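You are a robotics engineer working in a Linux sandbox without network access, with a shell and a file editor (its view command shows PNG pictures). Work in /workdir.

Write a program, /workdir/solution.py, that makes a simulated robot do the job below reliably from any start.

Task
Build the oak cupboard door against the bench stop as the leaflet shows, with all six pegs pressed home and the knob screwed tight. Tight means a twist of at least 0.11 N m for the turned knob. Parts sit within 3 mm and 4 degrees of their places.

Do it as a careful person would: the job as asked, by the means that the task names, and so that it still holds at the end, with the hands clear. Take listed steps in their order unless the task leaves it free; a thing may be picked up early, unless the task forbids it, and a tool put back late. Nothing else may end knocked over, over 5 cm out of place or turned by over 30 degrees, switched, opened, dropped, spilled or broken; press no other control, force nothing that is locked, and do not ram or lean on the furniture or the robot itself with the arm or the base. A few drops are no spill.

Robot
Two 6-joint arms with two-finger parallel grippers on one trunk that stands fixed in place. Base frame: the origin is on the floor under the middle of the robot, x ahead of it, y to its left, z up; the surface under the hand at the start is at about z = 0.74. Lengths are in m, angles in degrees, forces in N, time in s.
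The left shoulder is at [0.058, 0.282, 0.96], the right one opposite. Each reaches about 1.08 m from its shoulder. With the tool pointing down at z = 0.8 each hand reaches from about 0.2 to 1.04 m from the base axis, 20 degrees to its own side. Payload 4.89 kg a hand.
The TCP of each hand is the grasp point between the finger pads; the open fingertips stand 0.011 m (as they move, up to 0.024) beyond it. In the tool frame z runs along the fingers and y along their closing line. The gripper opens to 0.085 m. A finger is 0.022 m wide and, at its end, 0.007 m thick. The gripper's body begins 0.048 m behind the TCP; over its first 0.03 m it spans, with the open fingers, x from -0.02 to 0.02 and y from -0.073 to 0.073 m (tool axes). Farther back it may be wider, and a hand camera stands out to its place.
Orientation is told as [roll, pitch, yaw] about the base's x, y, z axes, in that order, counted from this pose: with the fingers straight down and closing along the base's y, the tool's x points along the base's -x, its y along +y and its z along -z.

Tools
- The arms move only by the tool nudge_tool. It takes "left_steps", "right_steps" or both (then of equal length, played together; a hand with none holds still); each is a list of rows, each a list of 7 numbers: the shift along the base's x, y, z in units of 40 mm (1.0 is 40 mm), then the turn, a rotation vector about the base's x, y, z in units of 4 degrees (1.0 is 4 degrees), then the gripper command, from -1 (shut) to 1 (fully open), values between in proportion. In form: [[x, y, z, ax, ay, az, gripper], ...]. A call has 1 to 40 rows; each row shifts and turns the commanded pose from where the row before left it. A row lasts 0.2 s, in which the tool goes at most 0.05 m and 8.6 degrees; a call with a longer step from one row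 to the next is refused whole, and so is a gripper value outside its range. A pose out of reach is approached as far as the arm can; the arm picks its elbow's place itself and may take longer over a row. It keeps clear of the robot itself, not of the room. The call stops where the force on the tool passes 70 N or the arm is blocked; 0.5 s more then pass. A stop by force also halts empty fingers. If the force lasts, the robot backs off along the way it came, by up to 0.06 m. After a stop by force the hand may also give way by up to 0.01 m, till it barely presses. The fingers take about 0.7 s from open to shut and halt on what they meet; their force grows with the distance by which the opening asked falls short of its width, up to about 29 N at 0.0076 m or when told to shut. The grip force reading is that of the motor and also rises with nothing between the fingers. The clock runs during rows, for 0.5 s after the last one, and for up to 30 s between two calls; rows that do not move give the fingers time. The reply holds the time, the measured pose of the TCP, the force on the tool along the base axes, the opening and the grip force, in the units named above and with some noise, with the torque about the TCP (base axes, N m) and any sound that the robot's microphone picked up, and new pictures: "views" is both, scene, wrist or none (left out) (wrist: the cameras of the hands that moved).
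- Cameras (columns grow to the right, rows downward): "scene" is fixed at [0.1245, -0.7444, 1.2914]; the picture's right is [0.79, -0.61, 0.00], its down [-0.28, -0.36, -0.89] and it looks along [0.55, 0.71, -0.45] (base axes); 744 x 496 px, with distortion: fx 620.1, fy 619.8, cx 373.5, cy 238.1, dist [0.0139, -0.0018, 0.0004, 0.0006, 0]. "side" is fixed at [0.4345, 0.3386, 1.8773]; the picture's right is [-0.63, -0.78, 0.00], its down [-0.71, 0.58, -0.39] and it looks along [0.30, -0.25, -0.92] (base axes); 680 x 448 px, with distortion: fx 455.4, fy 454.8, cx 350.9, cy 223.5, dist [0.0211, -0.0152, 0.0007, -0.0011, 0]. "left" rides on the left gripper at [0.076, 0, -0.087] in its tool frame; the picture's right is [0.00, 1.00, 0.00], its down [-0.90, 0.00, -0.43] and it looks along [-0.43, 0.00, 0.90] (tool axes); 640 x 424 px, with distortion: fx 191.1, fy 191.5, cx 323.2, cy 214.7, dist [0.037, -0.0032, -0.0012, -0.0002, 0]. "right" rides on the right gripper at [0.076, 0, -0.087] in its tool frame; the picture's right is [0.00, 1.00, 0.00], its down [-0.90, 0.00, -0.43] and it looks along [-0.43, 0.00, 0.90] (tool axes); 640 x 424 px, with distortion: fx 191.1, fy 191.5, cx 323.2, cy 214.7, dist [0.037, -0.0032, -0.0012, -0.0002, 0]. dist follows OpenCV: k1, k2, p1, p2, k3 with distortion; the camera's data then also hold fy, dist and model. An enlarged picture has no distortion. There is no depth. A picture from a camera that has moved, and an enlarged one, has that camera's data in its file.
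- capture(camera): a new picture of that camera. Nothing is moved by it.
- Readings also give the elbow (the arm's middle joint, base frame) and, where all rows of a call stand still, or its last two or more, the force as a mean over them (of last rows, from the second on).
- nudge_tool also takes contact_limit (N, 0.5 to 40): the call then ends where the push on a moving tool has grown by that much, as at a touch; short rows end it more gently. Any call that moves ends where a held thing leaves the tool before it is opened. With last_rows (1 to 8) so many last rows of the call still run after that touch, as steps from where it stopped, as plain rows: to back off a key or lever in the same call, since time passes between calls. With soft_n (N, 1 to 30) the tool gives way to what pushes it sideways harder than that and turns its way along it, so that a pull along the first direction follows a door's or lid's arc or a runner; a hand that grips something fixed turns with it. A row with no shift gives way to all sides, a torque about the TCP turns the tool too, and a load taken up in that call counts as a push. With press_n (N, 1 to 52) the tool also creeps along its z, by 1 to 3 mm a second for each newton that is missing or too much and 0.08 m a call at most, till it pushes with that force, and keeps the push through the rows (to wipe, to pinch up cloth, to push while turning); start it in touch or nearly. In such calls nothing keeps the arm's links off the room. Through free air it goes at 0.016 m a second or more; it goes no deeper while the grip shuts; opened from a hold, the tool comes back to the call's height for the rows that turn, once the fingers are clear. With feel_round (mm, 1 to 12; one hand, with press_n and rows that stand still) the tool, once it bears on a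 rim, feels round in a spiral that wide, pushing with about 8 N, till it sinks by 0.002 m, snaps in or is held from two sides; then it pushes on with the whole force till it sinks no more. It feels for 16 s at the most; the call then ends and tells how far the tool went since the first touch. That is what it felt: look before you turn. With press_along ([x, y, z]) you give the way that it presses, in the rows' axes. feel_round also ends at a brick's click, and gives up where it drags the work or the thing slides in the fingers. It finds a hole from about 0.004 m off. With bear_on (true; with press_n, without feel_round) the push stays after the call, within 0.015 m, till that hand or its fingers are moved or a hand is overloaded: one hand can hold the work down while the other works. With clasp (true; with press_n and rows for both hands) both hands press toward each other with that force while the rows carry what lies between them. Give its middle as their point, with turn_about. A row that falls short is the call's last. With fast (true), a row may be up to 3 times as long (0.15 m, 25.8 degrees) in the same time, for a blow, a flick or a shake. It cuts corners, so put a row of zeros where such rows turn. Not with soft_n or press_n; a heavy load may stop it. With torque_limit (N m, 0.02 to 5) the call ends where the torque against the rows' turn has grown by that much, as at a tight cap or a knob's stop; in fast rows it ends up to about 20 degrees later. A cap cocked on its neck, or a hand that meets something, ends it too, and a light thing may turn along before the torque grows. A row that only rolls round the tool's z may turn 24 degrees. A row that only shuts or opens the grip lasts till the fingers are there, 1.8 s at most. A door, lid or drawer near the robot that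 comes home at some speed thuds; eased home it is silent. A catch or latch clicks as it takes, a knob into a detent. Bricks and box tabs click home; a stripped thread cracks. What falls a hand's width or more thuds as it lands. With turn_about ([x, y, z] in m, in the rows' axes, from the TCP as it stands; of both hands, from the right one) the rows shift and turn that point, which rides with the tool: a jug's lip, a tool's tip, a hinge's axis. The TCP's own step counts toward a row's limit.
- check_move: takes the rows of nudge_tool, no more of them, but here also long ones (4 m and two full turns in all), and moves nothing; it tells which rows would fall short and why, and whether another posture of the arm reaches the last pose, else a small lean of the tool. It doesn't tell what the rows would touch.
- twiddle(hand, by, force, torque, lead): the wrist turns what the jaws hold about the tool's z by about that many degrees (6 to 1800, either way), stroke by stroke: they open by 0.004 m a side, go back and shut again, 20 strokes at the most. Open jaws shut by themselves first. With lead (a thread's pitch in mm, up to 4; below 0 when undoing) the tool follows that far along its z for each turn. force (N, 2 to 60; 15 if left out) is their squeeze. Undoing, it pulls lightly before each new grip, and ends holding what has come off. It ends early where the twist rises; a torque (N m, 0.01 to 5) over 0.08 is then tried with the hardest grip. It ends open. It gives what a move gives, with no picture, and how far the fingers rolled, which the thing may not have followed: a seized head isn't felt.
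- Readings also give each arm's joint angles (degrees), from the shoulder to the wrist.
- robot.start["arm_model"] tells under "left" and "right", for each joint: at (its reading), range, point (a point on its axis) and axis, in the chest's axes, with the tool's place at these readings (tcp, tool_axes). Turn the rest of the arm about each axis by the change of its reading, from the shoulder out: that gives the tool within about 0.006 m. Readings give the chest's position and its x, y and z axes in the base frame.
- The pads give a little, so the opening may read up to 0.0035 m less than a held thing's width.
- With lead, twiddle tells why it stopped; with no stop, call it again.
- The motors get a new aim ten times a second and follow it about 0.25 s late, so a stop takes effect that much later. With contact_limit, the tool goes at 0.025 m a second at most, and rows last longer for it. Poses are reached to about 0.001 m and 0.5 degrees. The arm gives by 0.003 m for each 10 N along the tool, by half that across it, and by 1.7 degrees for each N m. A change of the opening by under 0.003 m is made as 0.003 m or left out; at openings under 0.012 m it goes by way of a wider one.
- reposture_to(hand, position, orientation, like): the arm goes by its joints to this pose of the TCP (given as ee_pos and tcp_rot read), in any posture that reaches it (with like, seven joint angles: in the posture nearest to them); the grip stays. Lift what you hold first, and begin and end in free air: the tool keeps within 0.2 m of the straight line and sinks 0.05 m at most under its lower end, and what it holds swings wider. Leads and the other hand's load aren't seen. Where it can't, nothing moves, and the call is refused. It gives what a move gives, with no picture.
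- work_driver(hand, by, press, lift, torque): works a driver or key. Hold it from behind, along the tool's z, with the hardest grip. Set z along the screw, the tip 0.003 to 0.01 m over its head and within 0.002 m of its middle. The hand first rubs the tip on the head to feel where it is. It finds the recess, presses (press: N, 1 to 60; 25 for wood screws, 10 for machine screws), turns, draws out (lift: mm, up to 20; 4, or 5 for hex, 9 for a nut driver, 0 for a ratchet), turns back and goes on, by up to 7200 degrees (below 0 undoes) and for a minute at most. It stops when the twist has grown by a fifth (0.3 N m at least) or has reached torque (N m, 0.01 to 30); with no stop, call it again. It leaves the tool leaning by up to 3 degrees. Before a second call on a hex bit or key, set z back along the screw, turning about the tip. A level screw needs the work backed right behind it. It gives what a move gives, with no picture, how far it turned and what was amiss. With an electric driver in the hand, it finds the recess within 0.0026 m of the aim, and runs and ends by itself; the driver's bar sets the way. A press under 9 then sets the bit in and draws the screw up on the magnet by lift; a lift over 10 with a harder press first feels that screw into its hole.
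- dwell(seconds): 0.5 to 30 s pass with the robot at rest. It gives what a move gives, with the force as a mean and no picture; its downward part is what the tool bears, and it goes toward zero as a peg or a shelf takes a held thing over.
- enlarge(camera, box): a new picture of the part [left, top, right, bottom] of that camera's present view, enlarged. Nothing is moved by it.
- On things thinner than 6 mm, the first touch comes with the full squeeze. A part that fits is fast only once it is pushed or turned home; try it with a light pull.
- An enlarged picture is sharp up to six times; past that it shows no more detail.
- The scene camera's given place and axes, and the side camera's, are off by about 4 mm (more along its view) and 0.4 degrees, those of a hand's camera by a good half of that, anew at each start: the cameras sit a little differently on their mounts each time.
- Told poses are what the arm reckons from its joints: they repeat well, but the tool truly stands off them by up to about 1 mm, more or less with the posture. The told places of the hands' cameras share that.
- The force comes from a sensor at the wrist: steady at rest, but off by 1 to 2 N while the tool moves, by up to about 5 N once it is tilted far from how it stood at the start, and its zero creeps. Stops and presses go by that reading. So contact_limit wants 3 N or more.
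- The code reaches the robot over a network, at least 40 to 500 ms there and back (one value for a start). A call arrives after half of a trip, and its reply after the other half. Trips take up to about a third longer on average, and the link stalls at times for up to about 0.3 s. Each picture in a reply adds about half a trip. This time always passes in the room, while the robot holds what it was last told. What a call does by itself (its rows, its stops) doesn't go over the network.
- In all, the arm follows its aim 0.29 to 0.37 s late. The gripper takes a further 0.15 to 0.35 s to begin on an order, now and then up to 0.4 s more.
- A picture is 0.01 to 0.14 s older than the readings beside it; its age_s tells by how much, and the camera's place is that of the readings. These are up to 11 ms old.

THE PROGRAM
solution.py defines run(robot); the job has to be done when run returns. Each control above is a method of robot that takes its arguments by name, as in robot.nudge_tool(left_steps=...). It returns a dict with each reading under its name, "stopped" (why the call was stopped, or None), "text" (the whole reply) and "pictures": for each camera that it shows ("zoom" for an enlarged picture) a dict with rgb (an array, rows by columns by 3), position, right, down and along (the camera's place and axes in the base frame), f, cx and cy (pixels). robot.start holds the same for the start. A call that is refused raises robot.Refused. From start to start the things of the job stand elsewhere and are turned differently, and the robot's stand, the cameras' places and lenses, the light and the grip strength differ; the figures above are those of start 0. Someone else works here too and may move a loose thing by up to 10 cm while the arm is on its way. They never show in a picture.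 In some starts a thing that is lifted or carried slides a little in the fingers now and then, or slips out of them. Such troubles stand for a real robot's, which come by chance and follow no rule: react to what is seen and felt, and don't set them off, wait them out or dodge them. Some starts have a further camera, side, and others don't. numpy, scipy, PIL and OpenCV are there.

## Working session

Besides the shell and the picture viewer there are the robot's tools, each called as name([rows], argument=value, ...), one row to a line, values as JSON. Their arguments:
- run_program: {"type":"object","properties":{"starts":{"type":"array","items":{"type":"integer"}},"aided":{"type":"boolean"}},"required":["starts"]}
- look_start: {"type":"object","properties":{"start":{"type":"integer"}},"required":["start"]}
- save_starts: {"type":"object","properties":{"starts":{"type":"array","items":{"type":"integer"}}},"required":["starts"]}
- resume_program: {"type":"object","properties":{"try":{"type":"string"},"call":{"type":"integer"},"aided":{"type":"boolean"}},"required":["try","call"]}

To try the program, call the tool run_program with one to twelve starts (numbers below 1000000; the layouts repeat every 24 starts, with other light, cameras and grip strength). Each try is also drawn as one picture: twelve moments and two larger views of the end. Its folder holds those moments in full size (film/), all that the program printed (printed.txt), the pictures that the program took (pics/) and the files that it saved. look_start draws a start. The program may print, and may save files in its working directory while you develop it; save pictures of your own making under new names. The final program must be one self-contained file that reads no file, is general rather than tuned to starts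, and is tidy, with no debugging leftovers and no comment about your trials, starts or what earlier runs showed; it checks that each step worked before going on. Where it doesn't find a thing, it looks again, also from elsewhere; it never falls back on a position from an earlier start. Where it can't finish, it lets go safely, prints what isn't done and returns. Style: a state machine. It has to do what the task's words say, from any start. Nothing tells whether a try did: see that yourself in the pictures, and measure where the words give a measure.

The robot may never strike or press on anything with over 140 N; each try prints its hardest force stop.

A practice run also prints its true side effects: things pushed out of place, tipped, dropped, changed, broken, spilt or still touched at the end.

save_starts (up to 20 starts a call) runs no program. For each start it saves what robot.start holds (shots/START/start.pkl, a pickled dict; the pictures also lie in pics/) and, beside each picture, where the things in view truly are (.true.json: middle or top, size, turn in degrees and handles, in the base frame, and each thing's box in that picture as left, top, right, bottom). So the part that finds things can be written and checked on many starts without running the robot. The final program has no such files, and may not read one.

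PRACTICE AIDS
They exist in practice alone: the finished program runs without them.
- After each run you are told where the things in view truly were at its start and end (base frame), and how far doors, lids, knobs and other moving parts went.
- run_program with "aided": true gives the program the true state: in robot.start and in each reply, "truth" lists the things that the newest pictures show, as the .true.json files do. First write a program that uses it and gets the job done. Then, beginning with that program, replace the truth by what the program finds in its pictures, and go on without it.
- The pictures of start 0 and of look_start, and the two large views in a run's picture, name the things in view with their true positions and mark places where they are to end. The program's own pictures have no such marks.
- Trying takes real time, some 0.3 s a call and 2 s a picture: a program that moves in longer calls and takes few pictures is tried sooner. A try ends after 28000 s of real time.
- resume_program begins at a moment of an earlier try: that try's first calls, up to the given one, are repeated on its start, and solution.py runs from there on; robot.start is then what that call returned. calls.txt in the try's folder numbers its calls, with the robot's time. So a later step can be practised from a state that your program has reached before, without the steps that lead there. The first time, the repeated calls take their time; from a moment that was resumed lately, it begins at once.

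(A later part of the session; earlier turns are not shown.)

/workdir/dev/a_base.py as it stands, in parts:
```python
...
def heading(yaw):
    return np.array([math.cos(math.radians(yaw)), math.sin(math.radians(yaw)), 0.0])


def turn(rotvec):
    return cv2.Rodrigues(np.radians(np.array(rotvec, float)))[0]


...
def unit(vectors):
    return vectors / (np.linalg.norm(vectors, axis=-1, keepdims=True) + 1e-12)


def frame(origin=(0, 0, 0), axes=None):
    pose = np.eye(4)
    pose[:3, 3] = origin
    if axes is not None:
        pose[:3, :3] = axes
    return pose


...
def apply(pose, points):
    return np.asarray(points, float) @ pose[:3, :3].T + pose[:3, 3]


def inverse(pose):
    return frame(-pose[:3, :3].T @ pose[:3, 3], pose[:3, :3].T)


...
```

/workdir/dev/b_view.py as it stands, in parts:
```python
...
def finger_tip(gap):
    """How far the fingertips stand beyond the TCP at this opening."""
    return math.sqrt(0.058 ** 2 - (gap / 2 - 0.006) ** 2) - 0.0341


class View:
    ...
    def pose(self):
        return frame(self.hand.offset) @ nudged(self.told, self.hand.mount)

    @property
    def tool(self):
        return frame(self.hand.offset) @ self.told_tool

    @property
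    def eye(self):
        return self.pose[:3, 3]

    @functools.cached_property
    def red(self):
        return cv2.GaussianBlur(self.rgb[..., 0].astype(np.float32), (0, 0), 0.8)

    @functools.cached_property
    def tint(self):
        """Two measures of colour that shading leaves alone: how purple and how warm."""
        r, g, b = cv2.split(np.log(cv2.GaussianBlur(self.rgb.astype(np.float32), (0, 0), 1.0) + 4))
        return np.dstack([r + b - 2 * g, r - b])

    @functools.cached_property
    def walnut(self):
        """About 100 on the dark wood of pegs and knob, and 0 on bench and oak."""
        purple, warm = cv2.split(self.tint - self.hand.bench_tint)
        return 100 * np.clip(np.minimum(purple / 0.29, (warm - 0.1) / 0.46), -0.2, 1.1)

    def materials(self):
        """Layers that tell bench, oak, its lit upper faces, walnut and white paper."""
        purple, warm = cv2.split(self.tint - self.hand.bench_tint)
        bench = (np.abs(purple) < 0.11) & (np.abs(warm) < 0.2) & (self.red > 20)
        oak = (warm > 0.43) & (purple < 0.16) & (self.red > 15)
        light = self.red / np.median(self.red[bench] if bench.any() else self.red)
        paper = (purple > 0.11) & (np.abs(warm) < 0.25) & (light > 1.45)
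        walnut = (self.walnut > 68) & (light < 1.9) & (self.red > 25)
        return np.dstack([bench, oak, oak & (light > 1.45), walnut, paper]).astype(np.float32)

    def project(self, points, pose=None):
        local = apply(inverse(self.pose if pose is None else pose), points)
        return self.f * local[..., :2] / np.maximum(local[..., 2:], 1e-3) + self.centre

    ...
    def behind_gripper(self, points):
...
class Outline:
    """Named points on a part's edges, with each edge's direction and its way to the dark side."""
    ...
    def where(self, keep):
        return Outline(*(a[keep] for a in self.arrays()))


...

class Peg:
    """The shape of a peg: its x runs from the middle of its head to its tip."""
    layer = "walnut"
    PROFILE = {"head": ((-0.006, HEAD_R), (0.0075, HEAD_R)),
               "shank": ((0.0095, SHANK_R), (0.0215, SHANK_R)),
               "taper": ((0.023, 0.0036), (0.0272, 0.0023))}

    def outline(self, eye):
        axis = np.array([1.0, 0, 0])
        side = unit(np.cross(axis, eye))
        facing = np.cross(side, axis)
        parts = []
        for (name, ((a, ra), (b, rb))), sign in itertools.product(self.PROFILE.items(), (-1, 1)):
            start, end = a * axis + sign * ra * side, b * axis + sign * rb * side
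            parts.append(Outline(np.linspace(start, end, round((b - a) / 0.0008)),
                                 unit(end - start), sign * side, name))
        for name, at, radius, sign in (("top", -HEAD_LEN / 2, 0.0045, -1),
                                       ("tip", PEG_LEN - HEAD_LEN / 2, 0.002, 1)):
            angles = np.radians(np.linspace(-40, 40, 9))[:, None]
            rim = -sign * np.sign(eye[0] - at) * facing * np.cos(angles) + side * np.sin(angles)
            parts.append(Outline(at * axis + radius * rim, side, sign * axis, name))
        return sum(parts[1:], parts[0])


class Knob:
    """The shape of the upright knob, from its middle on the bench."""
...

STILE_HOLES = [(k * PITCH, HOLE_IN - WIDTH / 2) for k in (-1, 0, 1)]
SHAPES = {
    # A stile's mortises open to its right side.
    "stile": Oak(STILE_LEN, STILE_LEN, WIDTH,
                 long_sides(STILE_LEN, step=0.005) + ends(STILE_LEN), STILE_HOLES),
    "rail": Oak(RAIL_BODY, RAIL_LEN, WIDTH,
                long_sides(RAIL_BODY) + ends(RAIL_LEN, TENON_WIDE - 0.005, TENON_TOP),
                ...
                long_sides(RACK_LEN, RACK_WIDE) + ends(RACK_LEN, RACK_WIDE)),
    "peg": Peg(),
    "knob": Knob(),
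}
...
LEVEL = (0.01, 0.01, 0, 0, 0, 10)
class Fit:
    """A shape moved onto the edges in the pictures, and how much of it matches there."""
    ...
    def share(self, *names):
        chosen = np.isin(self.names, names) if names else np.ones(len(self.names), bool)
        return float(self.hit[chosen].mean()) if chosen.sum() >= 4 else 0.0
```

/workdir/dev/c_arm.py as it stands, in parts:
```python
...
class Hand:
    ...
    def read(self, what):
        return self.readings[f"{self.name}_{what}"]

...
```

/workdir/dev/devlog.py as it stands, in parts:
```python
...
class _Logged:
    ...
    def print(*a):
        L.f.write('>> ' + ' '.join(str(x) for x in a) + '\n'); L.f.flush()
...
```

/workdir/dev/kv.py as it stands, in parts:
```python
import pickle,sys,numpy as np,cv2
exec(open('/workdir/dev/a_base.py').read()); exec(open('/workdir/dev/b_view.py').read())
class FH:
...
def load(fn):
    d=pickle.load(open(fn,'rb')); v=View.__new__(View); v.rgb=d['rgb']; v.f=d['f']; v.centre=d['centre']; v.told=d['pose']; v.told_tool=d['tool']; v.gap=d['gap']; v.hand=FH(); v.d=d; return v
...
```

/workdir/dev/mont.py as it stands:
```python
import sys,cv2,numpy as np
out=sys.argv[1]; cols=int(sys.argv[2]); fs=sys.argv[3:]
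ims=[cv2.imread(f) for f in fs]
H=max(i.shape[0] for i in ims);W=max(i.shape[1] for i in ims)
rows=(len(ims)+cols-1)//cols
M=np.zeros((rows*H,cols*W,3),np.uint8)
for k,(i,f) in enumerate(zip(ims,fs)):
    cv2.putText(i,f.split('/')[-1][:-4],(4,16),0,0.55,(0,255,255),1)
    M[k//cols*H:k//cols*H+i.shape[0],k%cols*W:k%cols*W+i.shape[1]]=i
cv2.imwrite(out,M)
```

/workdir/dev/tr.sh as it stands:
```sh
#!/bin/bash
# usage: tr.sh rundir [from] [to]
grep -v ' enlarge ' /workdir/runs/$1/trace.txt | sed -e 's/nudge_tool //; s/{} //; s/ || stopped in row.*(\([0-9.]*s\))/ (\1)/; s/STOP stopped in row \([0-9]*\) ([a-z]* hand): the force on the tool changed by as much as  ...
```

```bash
cd /workdir/dev; W=330 ./tr.sh 020_start0 0 58| grep -E '>>|\|\||STOP'; W=420 ./tr.sh 020_start0 53;  cd ../runs/020_start0; python3 /workdir/dev/mont.py /tmp/m.png 3 m0[289].png kn[3-6].png kn7[01].png
```

```text
>> fit 1 rail -60.4 -125.3 0.0 yaw -0.02 pitch 0.0 {'back': 1.0,'front': 0.0,'hole': 0.27,'left': 0.9,'right': 0.95}
>> fit 2 rail -60.5 -1.3 0.0 yaw 0.51 pitch 0.0 {'back': 0.83,'front': 0.0,'hole': 0.33,'left': 0.9,'right': 0.93}
>> fit 3 rail -60.4 125.3 0.0 yaw -0.15 pitch 0.0 {'back': 1.0,'front': 0.0,'hole': 0.25,'left': 0.82,'right': 0.88}
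>> -139.2 -0.3 26.6 yaw 180.00 pitch -0.1
>> -139.0 125.0 26.7 yaw 180.00 pitch 0.4
>> fit 4 rail -60.3 -124.9 0.0 yaw -0.05 pitch 0.0 {'back': 1.0,'front': 0.0,'hole': 0.27,'left': 0.93,'right': 0.93}
>> fit 5 rail -60.4 -0.2 0.0 yaw -0.10 pitch 0.0 {'back': 1.0,'front': 0.0,'hole': 0.27,'left': 0.97,'right': 0.95}
>> fit 6 rail -60.2 125.0 0.0 yaw 0.12 pitch 0.0 {'back': 1.0,'front': 0.0,'hole': 0.27,'left': 0.65,'right': 0.82}
>> fit 7 stile -266.7 50.5 0.0 yaw 90.58 pitch 0.0 {'hole': 0.79,'left': 0.93,'right': 1.0}
>> fit 8 stile -175.1 0.3 0.0 yaw 90.04 pitch 0.0 {'hole': 0.92,'left': 1.0,'right': 0.89}
>> e -0.003 -169.1 -2.5 -0.1 yaw 89.94 pitch -0.1 [-14.   -1.2   1.4] [0.02,0.06,-0.09]
>> e 0.003 -168.9 3.4 0.1 yaw 89.94 pitch -0.2 [-15.7  -1.8   3.2] [-0.06,-0.13,-0.11]
>> e -0.002 -163.7 -2.2 0.4 yaw 90.04 pitch -0.1 [-1.   0.1 -2.3] [0.07,-0.12,-0.02]
>> e 0.002 -169.2 2.6 -0.0 yaw 89.94 pitch -0.1 [-14.4  -0.6   2.5] [0.0,0.05,-0.07]
>> e 0 -163.6 -0.2 -0.1 yaw 90.04 pitch -0.0 [-0.4 -0.1 -1.9] [0.07,-0.04,-0.01]
>> -171.6 -0.1 14.9 yaw 180.00 pitch 0.2
>> fit 9 stile -141.6 -0.2 0.0 yaw 90.00 pitch 0.0 {'back': 1.0,'front': 1.0,'hole': 0.96,'left': 0.95,'right': 0.84}
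#53 {cl4} R n2 d[0.0,-0.2,-40.1] g-0.01 -> [0.9688,-0.119,0.7746] [-0.2,-20.2,0.2] F[0.3,0.8,-0.5] gap 0.0425 gf 0.0 t=553.5
#54 R n1 d[0.0,0.0,0.0] g-1.00 -> [0.9687,-0.1189,0.7749] [0.0,-20.0,0.1] F[-0.3,0.6,0.3] gap 0.0278 gf 28.4 t=556.1
#55 R n3 d[-0.0,-0.1,29.8] g-1.00 -> [0.9687,-0.1189,0.8045] [0.0,-20.0,0.1] F[0.1,0.6,-1.0] gap 0.0278 gf 28.4 t=557.8
#57 R n8 d[-174.1,-129.9,-24.0] g-1.00 -> [0.7944,-0.2497,0.7804] [0.0,-19.8,-0.3] F[-0.9,1.0,-0.7] gap 0.0278 gf 29.3 t=561.3
#58 {cl3} R n1 d[0.1,0.3,-9.0] g-1.00 -> [0.7954,-0.2486,0.775] [0.0,-19.9,-0.3] F[-0.3,0.4,0.1] gap 0.0278 gf 28.5 t=562.9 TOUCH
#59 R n1 d[0.0,0.0,0.0] g-0.01 -> [0.7953,-0.2486,0.775] [0.0,-19.9,-0.3] F[-0.4,0.3,-0.2] gap 0.0425 gf 0.0 t=564.4
#60 R n2 d[-0.8,-0.3,39.4] g-0.01 -> [0.7944,-0.2491,0.8143] [0.0,-20.1,0.2] F[-0.2,0.6,-1.1] gap 0.0425 gf 0.0 t=565.9
#61 R n6 d[5.4,0.1,1.0] g-0.01 -> [0.7994,-0.2487,0.8154] [-0.1,0.0,0.2] F[-0.8,0.4,-0.3] gap 0.0425 gf 0.1 t=568.3
#63 {cl4} R n2 d[0.2,-0.1,-40.0] g-0.01 -> [0.7995,-0.2488,0.7751] [-0.1,-0.1,0.2] F[-0.1,0.0,0.4] gap 0.0425 gf 0.1 t=571.9
#64 R n1 d[0.0,0.0,0.0] g-1.00 -> [0.7995,-0.2489,0.7752] [-0.1,-0.1,0.2] F[-0.2,0.0,0.7] gap 0.0278 gf 28.8 t=574.4
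#65 R n13 d[-131.7,237.1,35.1] g-1.00 -> [0.6683,-0.0118,0.8101] [0.2,0.1,-0.3] F[-0.1,-0.2,-0.1] gap 0.0266 gf 28.7 t=578.1
#67 {cl4} R n1 d[-0.1,0.0,-13.9] g-1.00 -> [0.6685,-0.0121,0.8045] [0.2,0.1,-0.3] F[-0.1,0.1,0.4] gap 0.0266 gf 28.8 t=580.5 TOUCH
>> over [ 0.00053357 -0.0003081   0.00812396]
#68 R n2 d[0.0,0.0,0.0] g-1.00 -> [0.6685,-0.012,0.8045] [0.2,0.1,-0.3] F[-0.3,-0.1,0.4] gap 0.0266 gf 28.7 t=582.0
#70 twiddle {'hand': 'right','by': 1800,'force': 15,'torque': 0.18,'lead': 1.0} -> [0.6686,-0.0121,0.8016] [0.3,0.0,49.8] F[-0.1,-0.1,0.3] gap 0.0 gf 23.0 t=604.6 STOP the grip shut on nothing || heard: thud / fingers rolled: 130.0 / strokes: 2 / stopped: the grip shut on nothing
>> over [ 0.00063357 -0.0003081   0.00522396] 49.8
#72 twiddle {'hand': 'right','by': 1800,'force': 15,'torque': 0.18,'lead': 1.0} -> [0.6686,-0.0121,0.8016] [0.3,0.0,49.8] F[0.0,0.0,0.1] gap 0.0 gf 23.5 t=608.0 STOP the jaws are shut,and hold nothing || fingers rolled: 0.0 / strokes: 0 / stopped: the jaws are shut,and hold nothing
>> over [ 0.00063357 -0.0003081   0.00522396] 49.8
#74 twiddle {'hand': 'right','by': 1800,'force': 15,'torque': 0.18,'lead': 1.0} -> [0.6686,-0.0121,0.8016] [0.3,0.0,49.8] F[-0.1,-0.1,0.1] gap 0.0 gf 23.2 t=611.4 STOP the jaws are shut,and hold nothing || fingers rolled: 0.0 / strokes: 0 / stopped: the jaws are shut,and hold nothing
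>> over [ 0.00063357 -0.0003081   0.00522396] 49.8
#76 R n3 d[0.0,0.0,50.0] g-0.01 -> [0.6683,-0.0118,0.852] [0.2,-0.1,49.8] F[0.0,0.2,-0.8] gap 0.0422 gf 0.1 t=613.9
```

View /tmp/m.png

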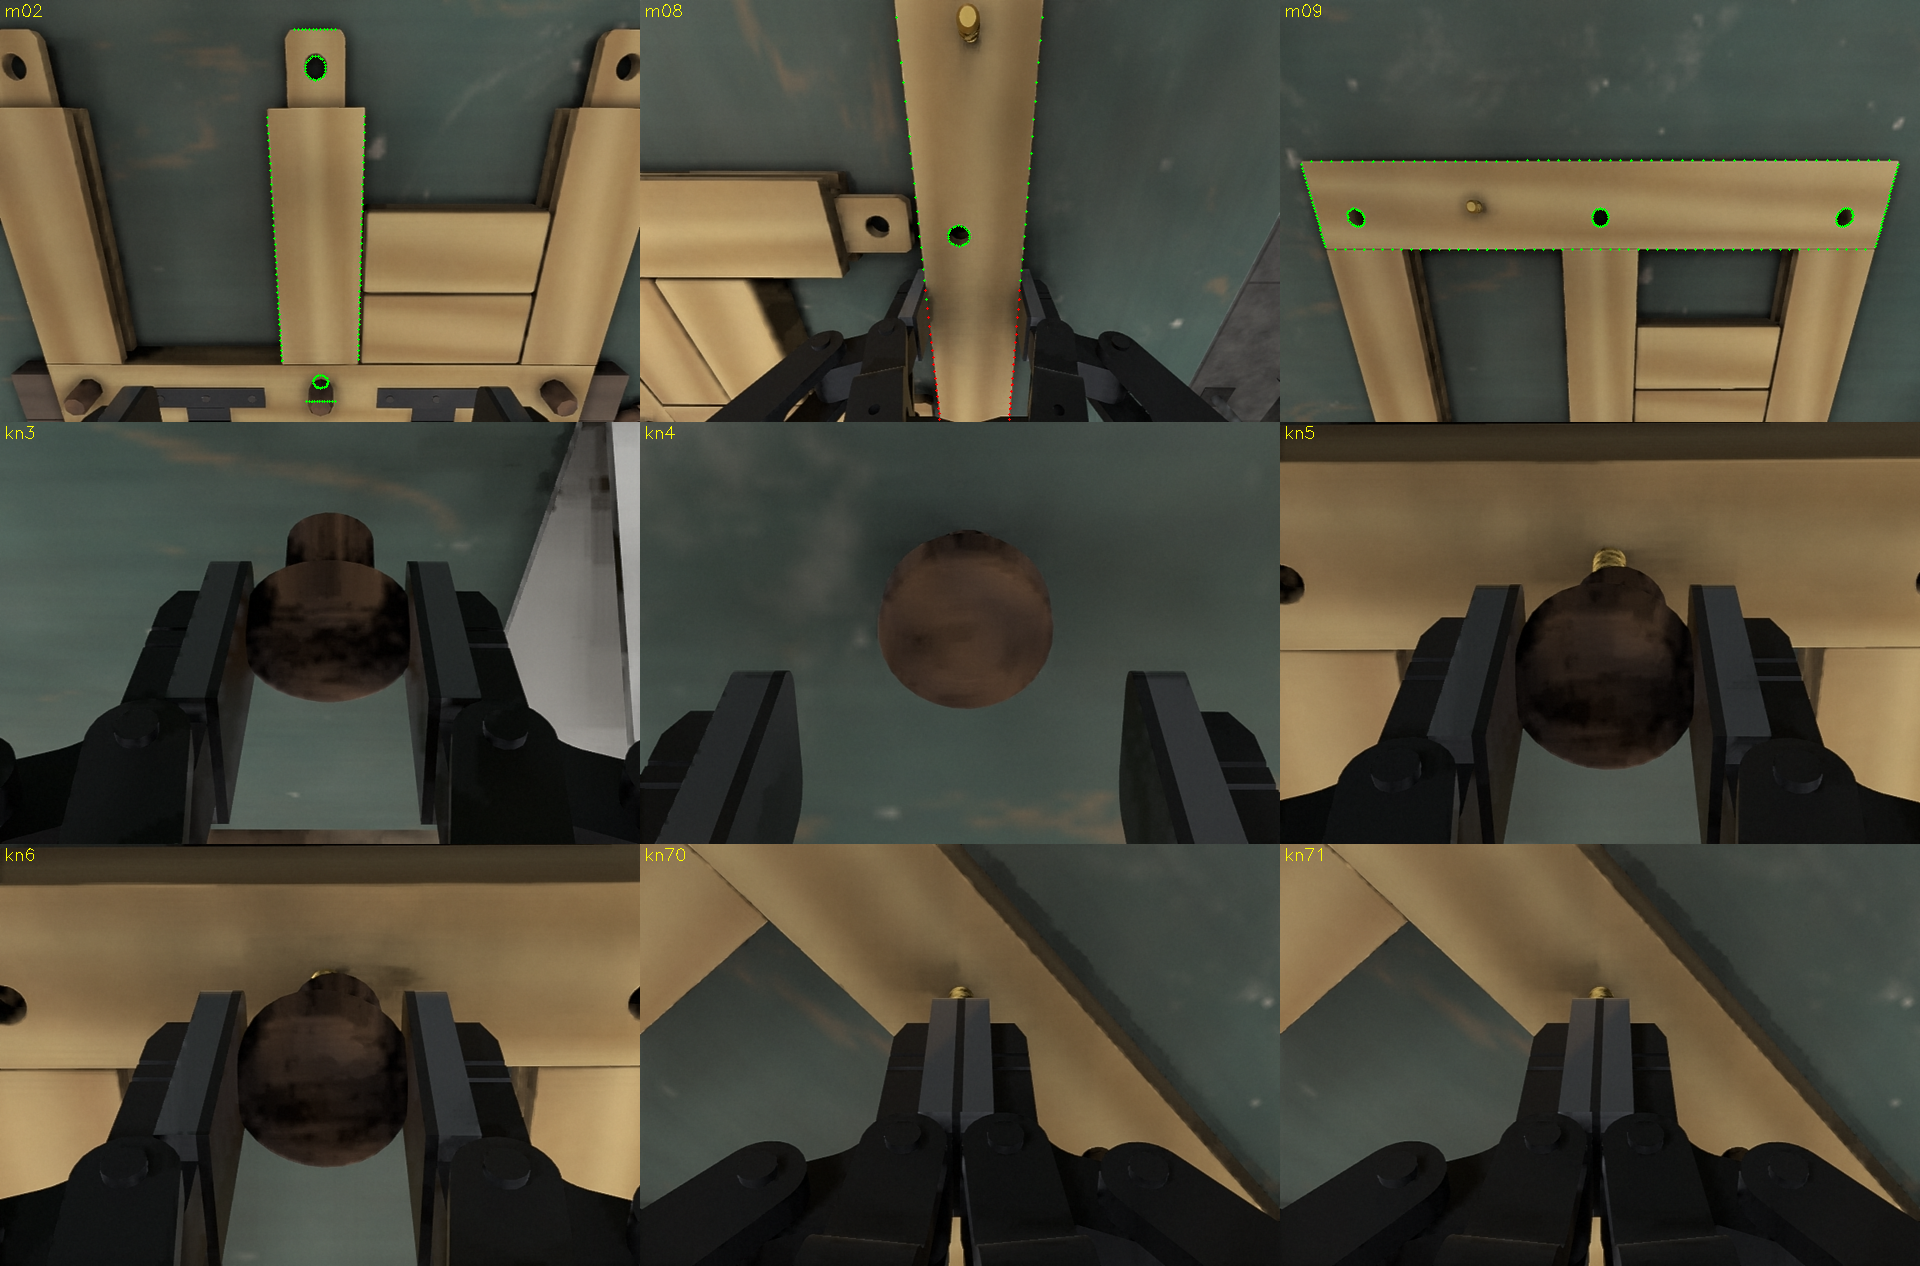

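```bash
cd /workdir/dev
python3 - <<'E'
s=open('b_view.py').read()
i=s.index('class Peg:'); j=s.index('STILE_HOLES =')
s=s[:i]+'''class Turned:
    """The shape of a peg or the knob: its x runs from the middle of its head to its foot."""
    layer = "shade"

    def __init__(self, **profiles):
        ways = np.roll([heading(a) for a in range(0, 360, 12)], 1, axis=1)
        self.pieces = {name: np.concatenate([(x, 0, 0) + r * ways for x, r in profile])
                       for name, profile in profiles.items()}
        self.crown, self.foot = profiles["head"][0][0], profiles["stem"][-1][0]
        self.radius = max(r for _, r in profiles["head"])

    def outline(self, eye):
        """The silhouette from the eye."""
        screen = np.linalg.svd(eye[None])[2][1:].T

        def shown(points):
            return (1e3 * (points - eye) @ screen / ((eye - points) @ unit(eye))[:, None]).astype(np.float32)

        hulls = {name: points[cv2.convexHull(shown(points), returnPoints=False)[:, 0]]
                 for name, points in self.pieces.items()}
        parts = []
        for name, hull in hulls.items():
            loop = np.vstack([hull, hull[:1]])
            run = np.r_[0, np.cumsum(np.linalg.norm(np.diff(shown(loop), axis=0), axis=1))]
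            steps = np.linspace(0, run[-1], 60, endpoint=False)
            points = np.stack([np.interp(steps, run, loop[:, k]) for k in range(3)], 1)
            tangents = unit(np.roll(points, -1, 0) - np.roll(points, 1, 0))
            normals = unit(np.cross(tangents, points - eye))
            normals *= np.sign(np.sum(normals * (points - hull.mean(0)), 1))[:, None]
            other = shown(next(h for key, h in hulls.items() if key != name))
            free = [cv2.pointPolygonTest(other, p.tolist(), True) < -6 for p in shown(points)]
            parts.append(Outline(points, tangents, normals, name).where(free))
        return sum(parts[1:], parts[0])


'''+s[j:]
s=s.replace('''    "peg": Peg(),
    "knob": Knob(),''','''    "peg": Turned(head=[(-0.008, 0.0047), (-0.0065, 0.0066), (0.008, 0.0066)],
                  stem=[(0.008, 0.0039), (0.0225, 0.0039), (0.028, 0.002)]),
    "knob": Turned(head=[(-0.009, 0.004), (-0.0077, 0.0088), (-0.004, 0.0137), (0.0034, 0.0137),
                         (0.01, 0.0074)],
                   stem=[(0.01, 0.0074), (0.02, 0.0074)]),''')
s=s.replace('''    def materials(self):''','''    @functools.cached_property
    def shade(self):
        """Like walnut, but also about 100 on dark wood that lies in the gripper's shadow."""
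        light = cv2.GaussianBlur(self.rgb[..., 1].astype(np.float32), (0, 0), 0.8) / self.hand.bench_colour[1]
        return np.maximum(self.walnut, 100 * np.clip((0.62 - light) / 0.3, -0.2, 1.1))

    def materials(self):''')
open('b_view.py','w').write(s)
E
cat > /tmp/a.py <<'E'
exec(open('/workdir/dev/kv.py').read())
FH.bench_tint=np.array([-0.21,-0.07],'f'); FH.bench_colour=np.array([72,84,77.])
def draw(v,shape,pose,bg=None):
    im=v.rgb.copy() if bg is None else np.dstack([np.clip(bg*2+30,0,255).astype('u1')]*3).copy(); o=shape.outline(apply(inverse(pose),v.eye)); P=apply(pose,o.points); hid=v.behind_gripper(P)
    for p,hd in zip(v.project(P),hid):
        if abs(p).max()<5000: cv2.circle(im,(int(p[0]*16),int(p[1]*16)),16,(255,0,0) if hd else (0,255,0),-1,shift=4)
    return im
DOWN=turn((0,90,0))
out=[]
def rep(n,v,f): print(n,np.round(f.pose[:3,3]*1000,1),'tool',np.round(apply(inverse(v.tool),f.pose[:3,3])*1000,1),np.round(v.tool[:3,:3].T@f.pose[:3,0],3),{str(n):round(f.share(n),2) for n in np.unique(f.names)})
for n,sp in (('k01',LEVEL),('k03',(0.003,0.001,0.002,0,5,2)),('k04',(0.003,0.001,0.002,0,5,2))):
    v=load(f'/workdir/runs/015_start0/{n}.pkl'); f=Fit([v],SHAPES['peg'],v.d['part'],0.003,sp); rep(n,v,f); out.append(draw(v,SHAPES['peg'],f.pose,v.shade))
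for r,n in (('019','kn2'),('019','kn3'),('019','kn4'),('019','kn5'),('020','kn5'),('020','kn6')):
    v=load(f'/workdir/runs/{r}_start0/{n}.pkl')
    if n in('kn2','kn4'): p=frame((0.9741,-0.1202,0.76) if n=='kn2' else (0.8,-0.25,0.76),DOWN); sp=(0,.01,.01,0,0,0)
    else: p=frame(apply(v.tool,(0,0,finger_tip(0.026)-0.008)),DOWN); sp=(0.002,0.001,0.002,0,8,8)
    f=Fit([v],SHAPES['knob'],p,0.003,sp); rep(r+n,v,f); out.append(draw(v,SHAPES['knob'],f.pose,v.shade))
cv2.imwrite('/tmp/m.png',np.vstack([np.hstack(out[i:i+3]) for i in (0,3,6)])[...,::-1])
E
python3 /tmp/a.py
```

```text
k01 [740.3 413.9 746.5] tool [65.6 -0.4 83.1] [ 1.     0.007 -0.004] {'head': 0.9, 'stem': 0.94}
k03 [740.2 413.9 806.7] tool [-4.5  0.3 22.6] [0.705 0.008 0.709] {'head': 0.0, 'stem': 1.0}
k04 [824.7 175.1 792.8] tool [-4.7  0.7 23. ] [0.686 0.008 0.728] {'head': 0.86, 'stem': 0.91}
019kn2 [ 973.6 -120.3  760. ] tool [14.  -0.2 52.6] [ 0.344 -0.003  0.939] {'head': 0.63, 'stem': 0.96}
019kn3 [ 972.1 -120.5  790.5] tool [ 1.8  0.2 14.5] [ 0.325 -0.004  0.946] {'head': 0.86, 'stem': 0.97}
019kn4 [ 800.4 -249.9  760. ] tool [-0.6  0.1 55.4] [0.003 0.005 1.   ] {'head': 0.9}
019kn5 [666.6 -13.7 795.7] tool [ 0.8  0.1 14.8] [-0.006 -0.     1.   ] {'head': 0.75, 'stem': 1.0}
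020kn5 [668.9 -12.9 795.4] tool [-0.5 -0.  14.8] [0.002 0.111 0.994] {'head': 0.73, 'stem': 0.89}
020kn6 [669.2 -13.1 789.9] tool [-0.6 -0.1 14.7] [0.008 0.111 0.994] {'head': 0.93, 'stem': 0.89}
```

View /tmp/m.png

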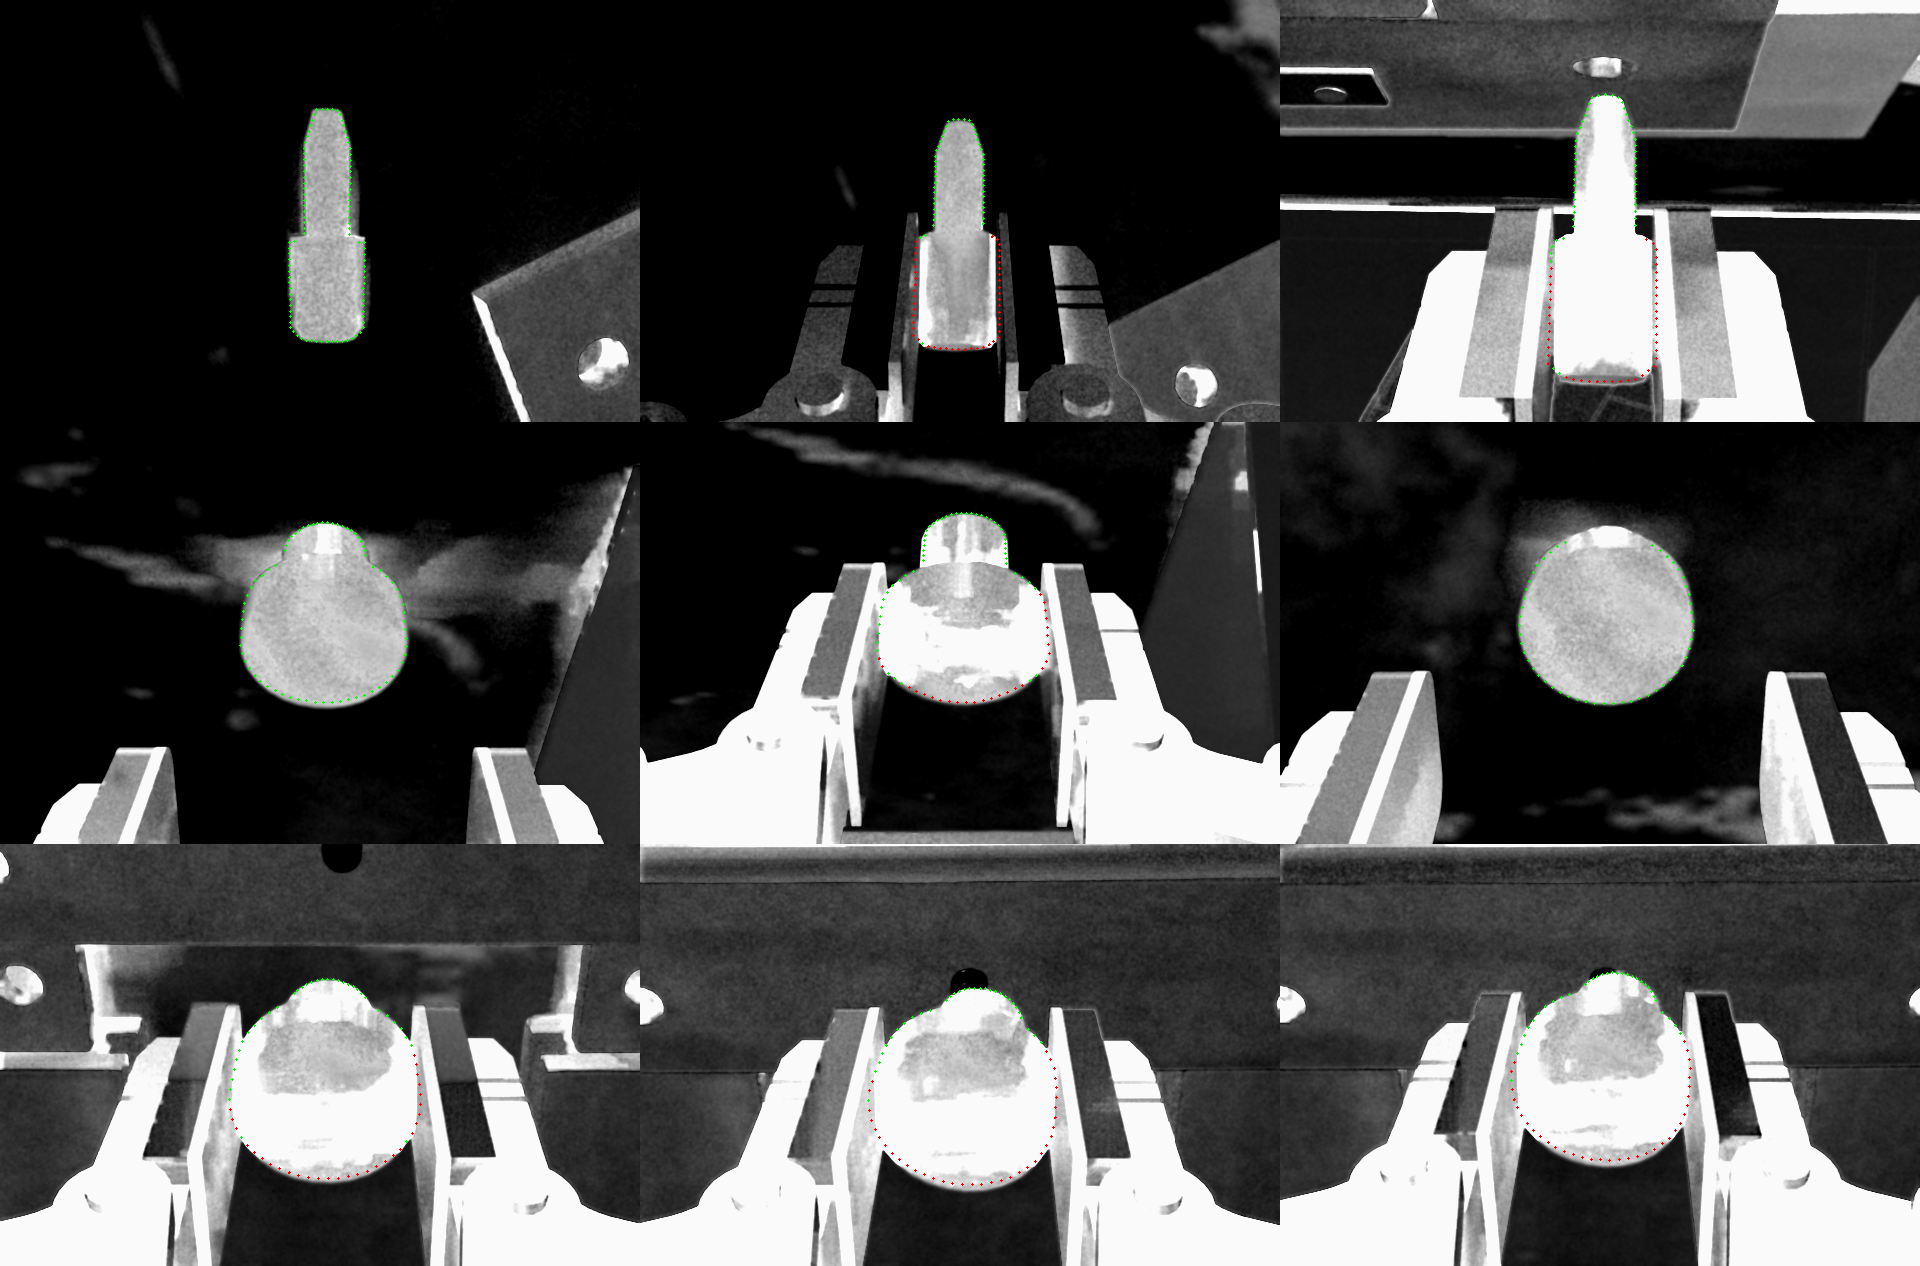

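```bash
cd /workdir; ls dev; wc -l dev/*.py
```

```text
a_base.py
b_view.py
c_arm.py
devlog.py
e1.py
e10.py
e11.py
e12.py
e2.py
e3.py
e4.py
e5.py
e6.py
e7.py
e8.py
e9.py
ecommon.py
kv.py
lib0.py
meas.py
mont.py
t1.py
t2.py
t3.py
t4.py
t5.py
tr.sh
   92 dev/a_base.py
  288 dev/b_view.py
  192 dev/c_arm.py
   36 dev/devlog.py
   26 dev/e1.py
    6 dev/e10.py
   12 dev/e11.py
   47 dev/e12.py
   18 dev/e2.py
   28 dev/e3.py
   20 dev/e4.py
   23 dev/e5.py
   17 dev/e6.py
   36 dev/e7.py
    7 dev/e8.py
   21 dev/e9.py
   88 dev/ecommon.py
   18 dev/kv.py
   48 dev/lib0.py
   37 dev/meas.py
   10 dev/mont.py
   26 dev/t1.py
   22 dev/t2.py
   20 dev/t3.py
   16 dev/t4.py
   11 dev/t5.py
 1165 total
```

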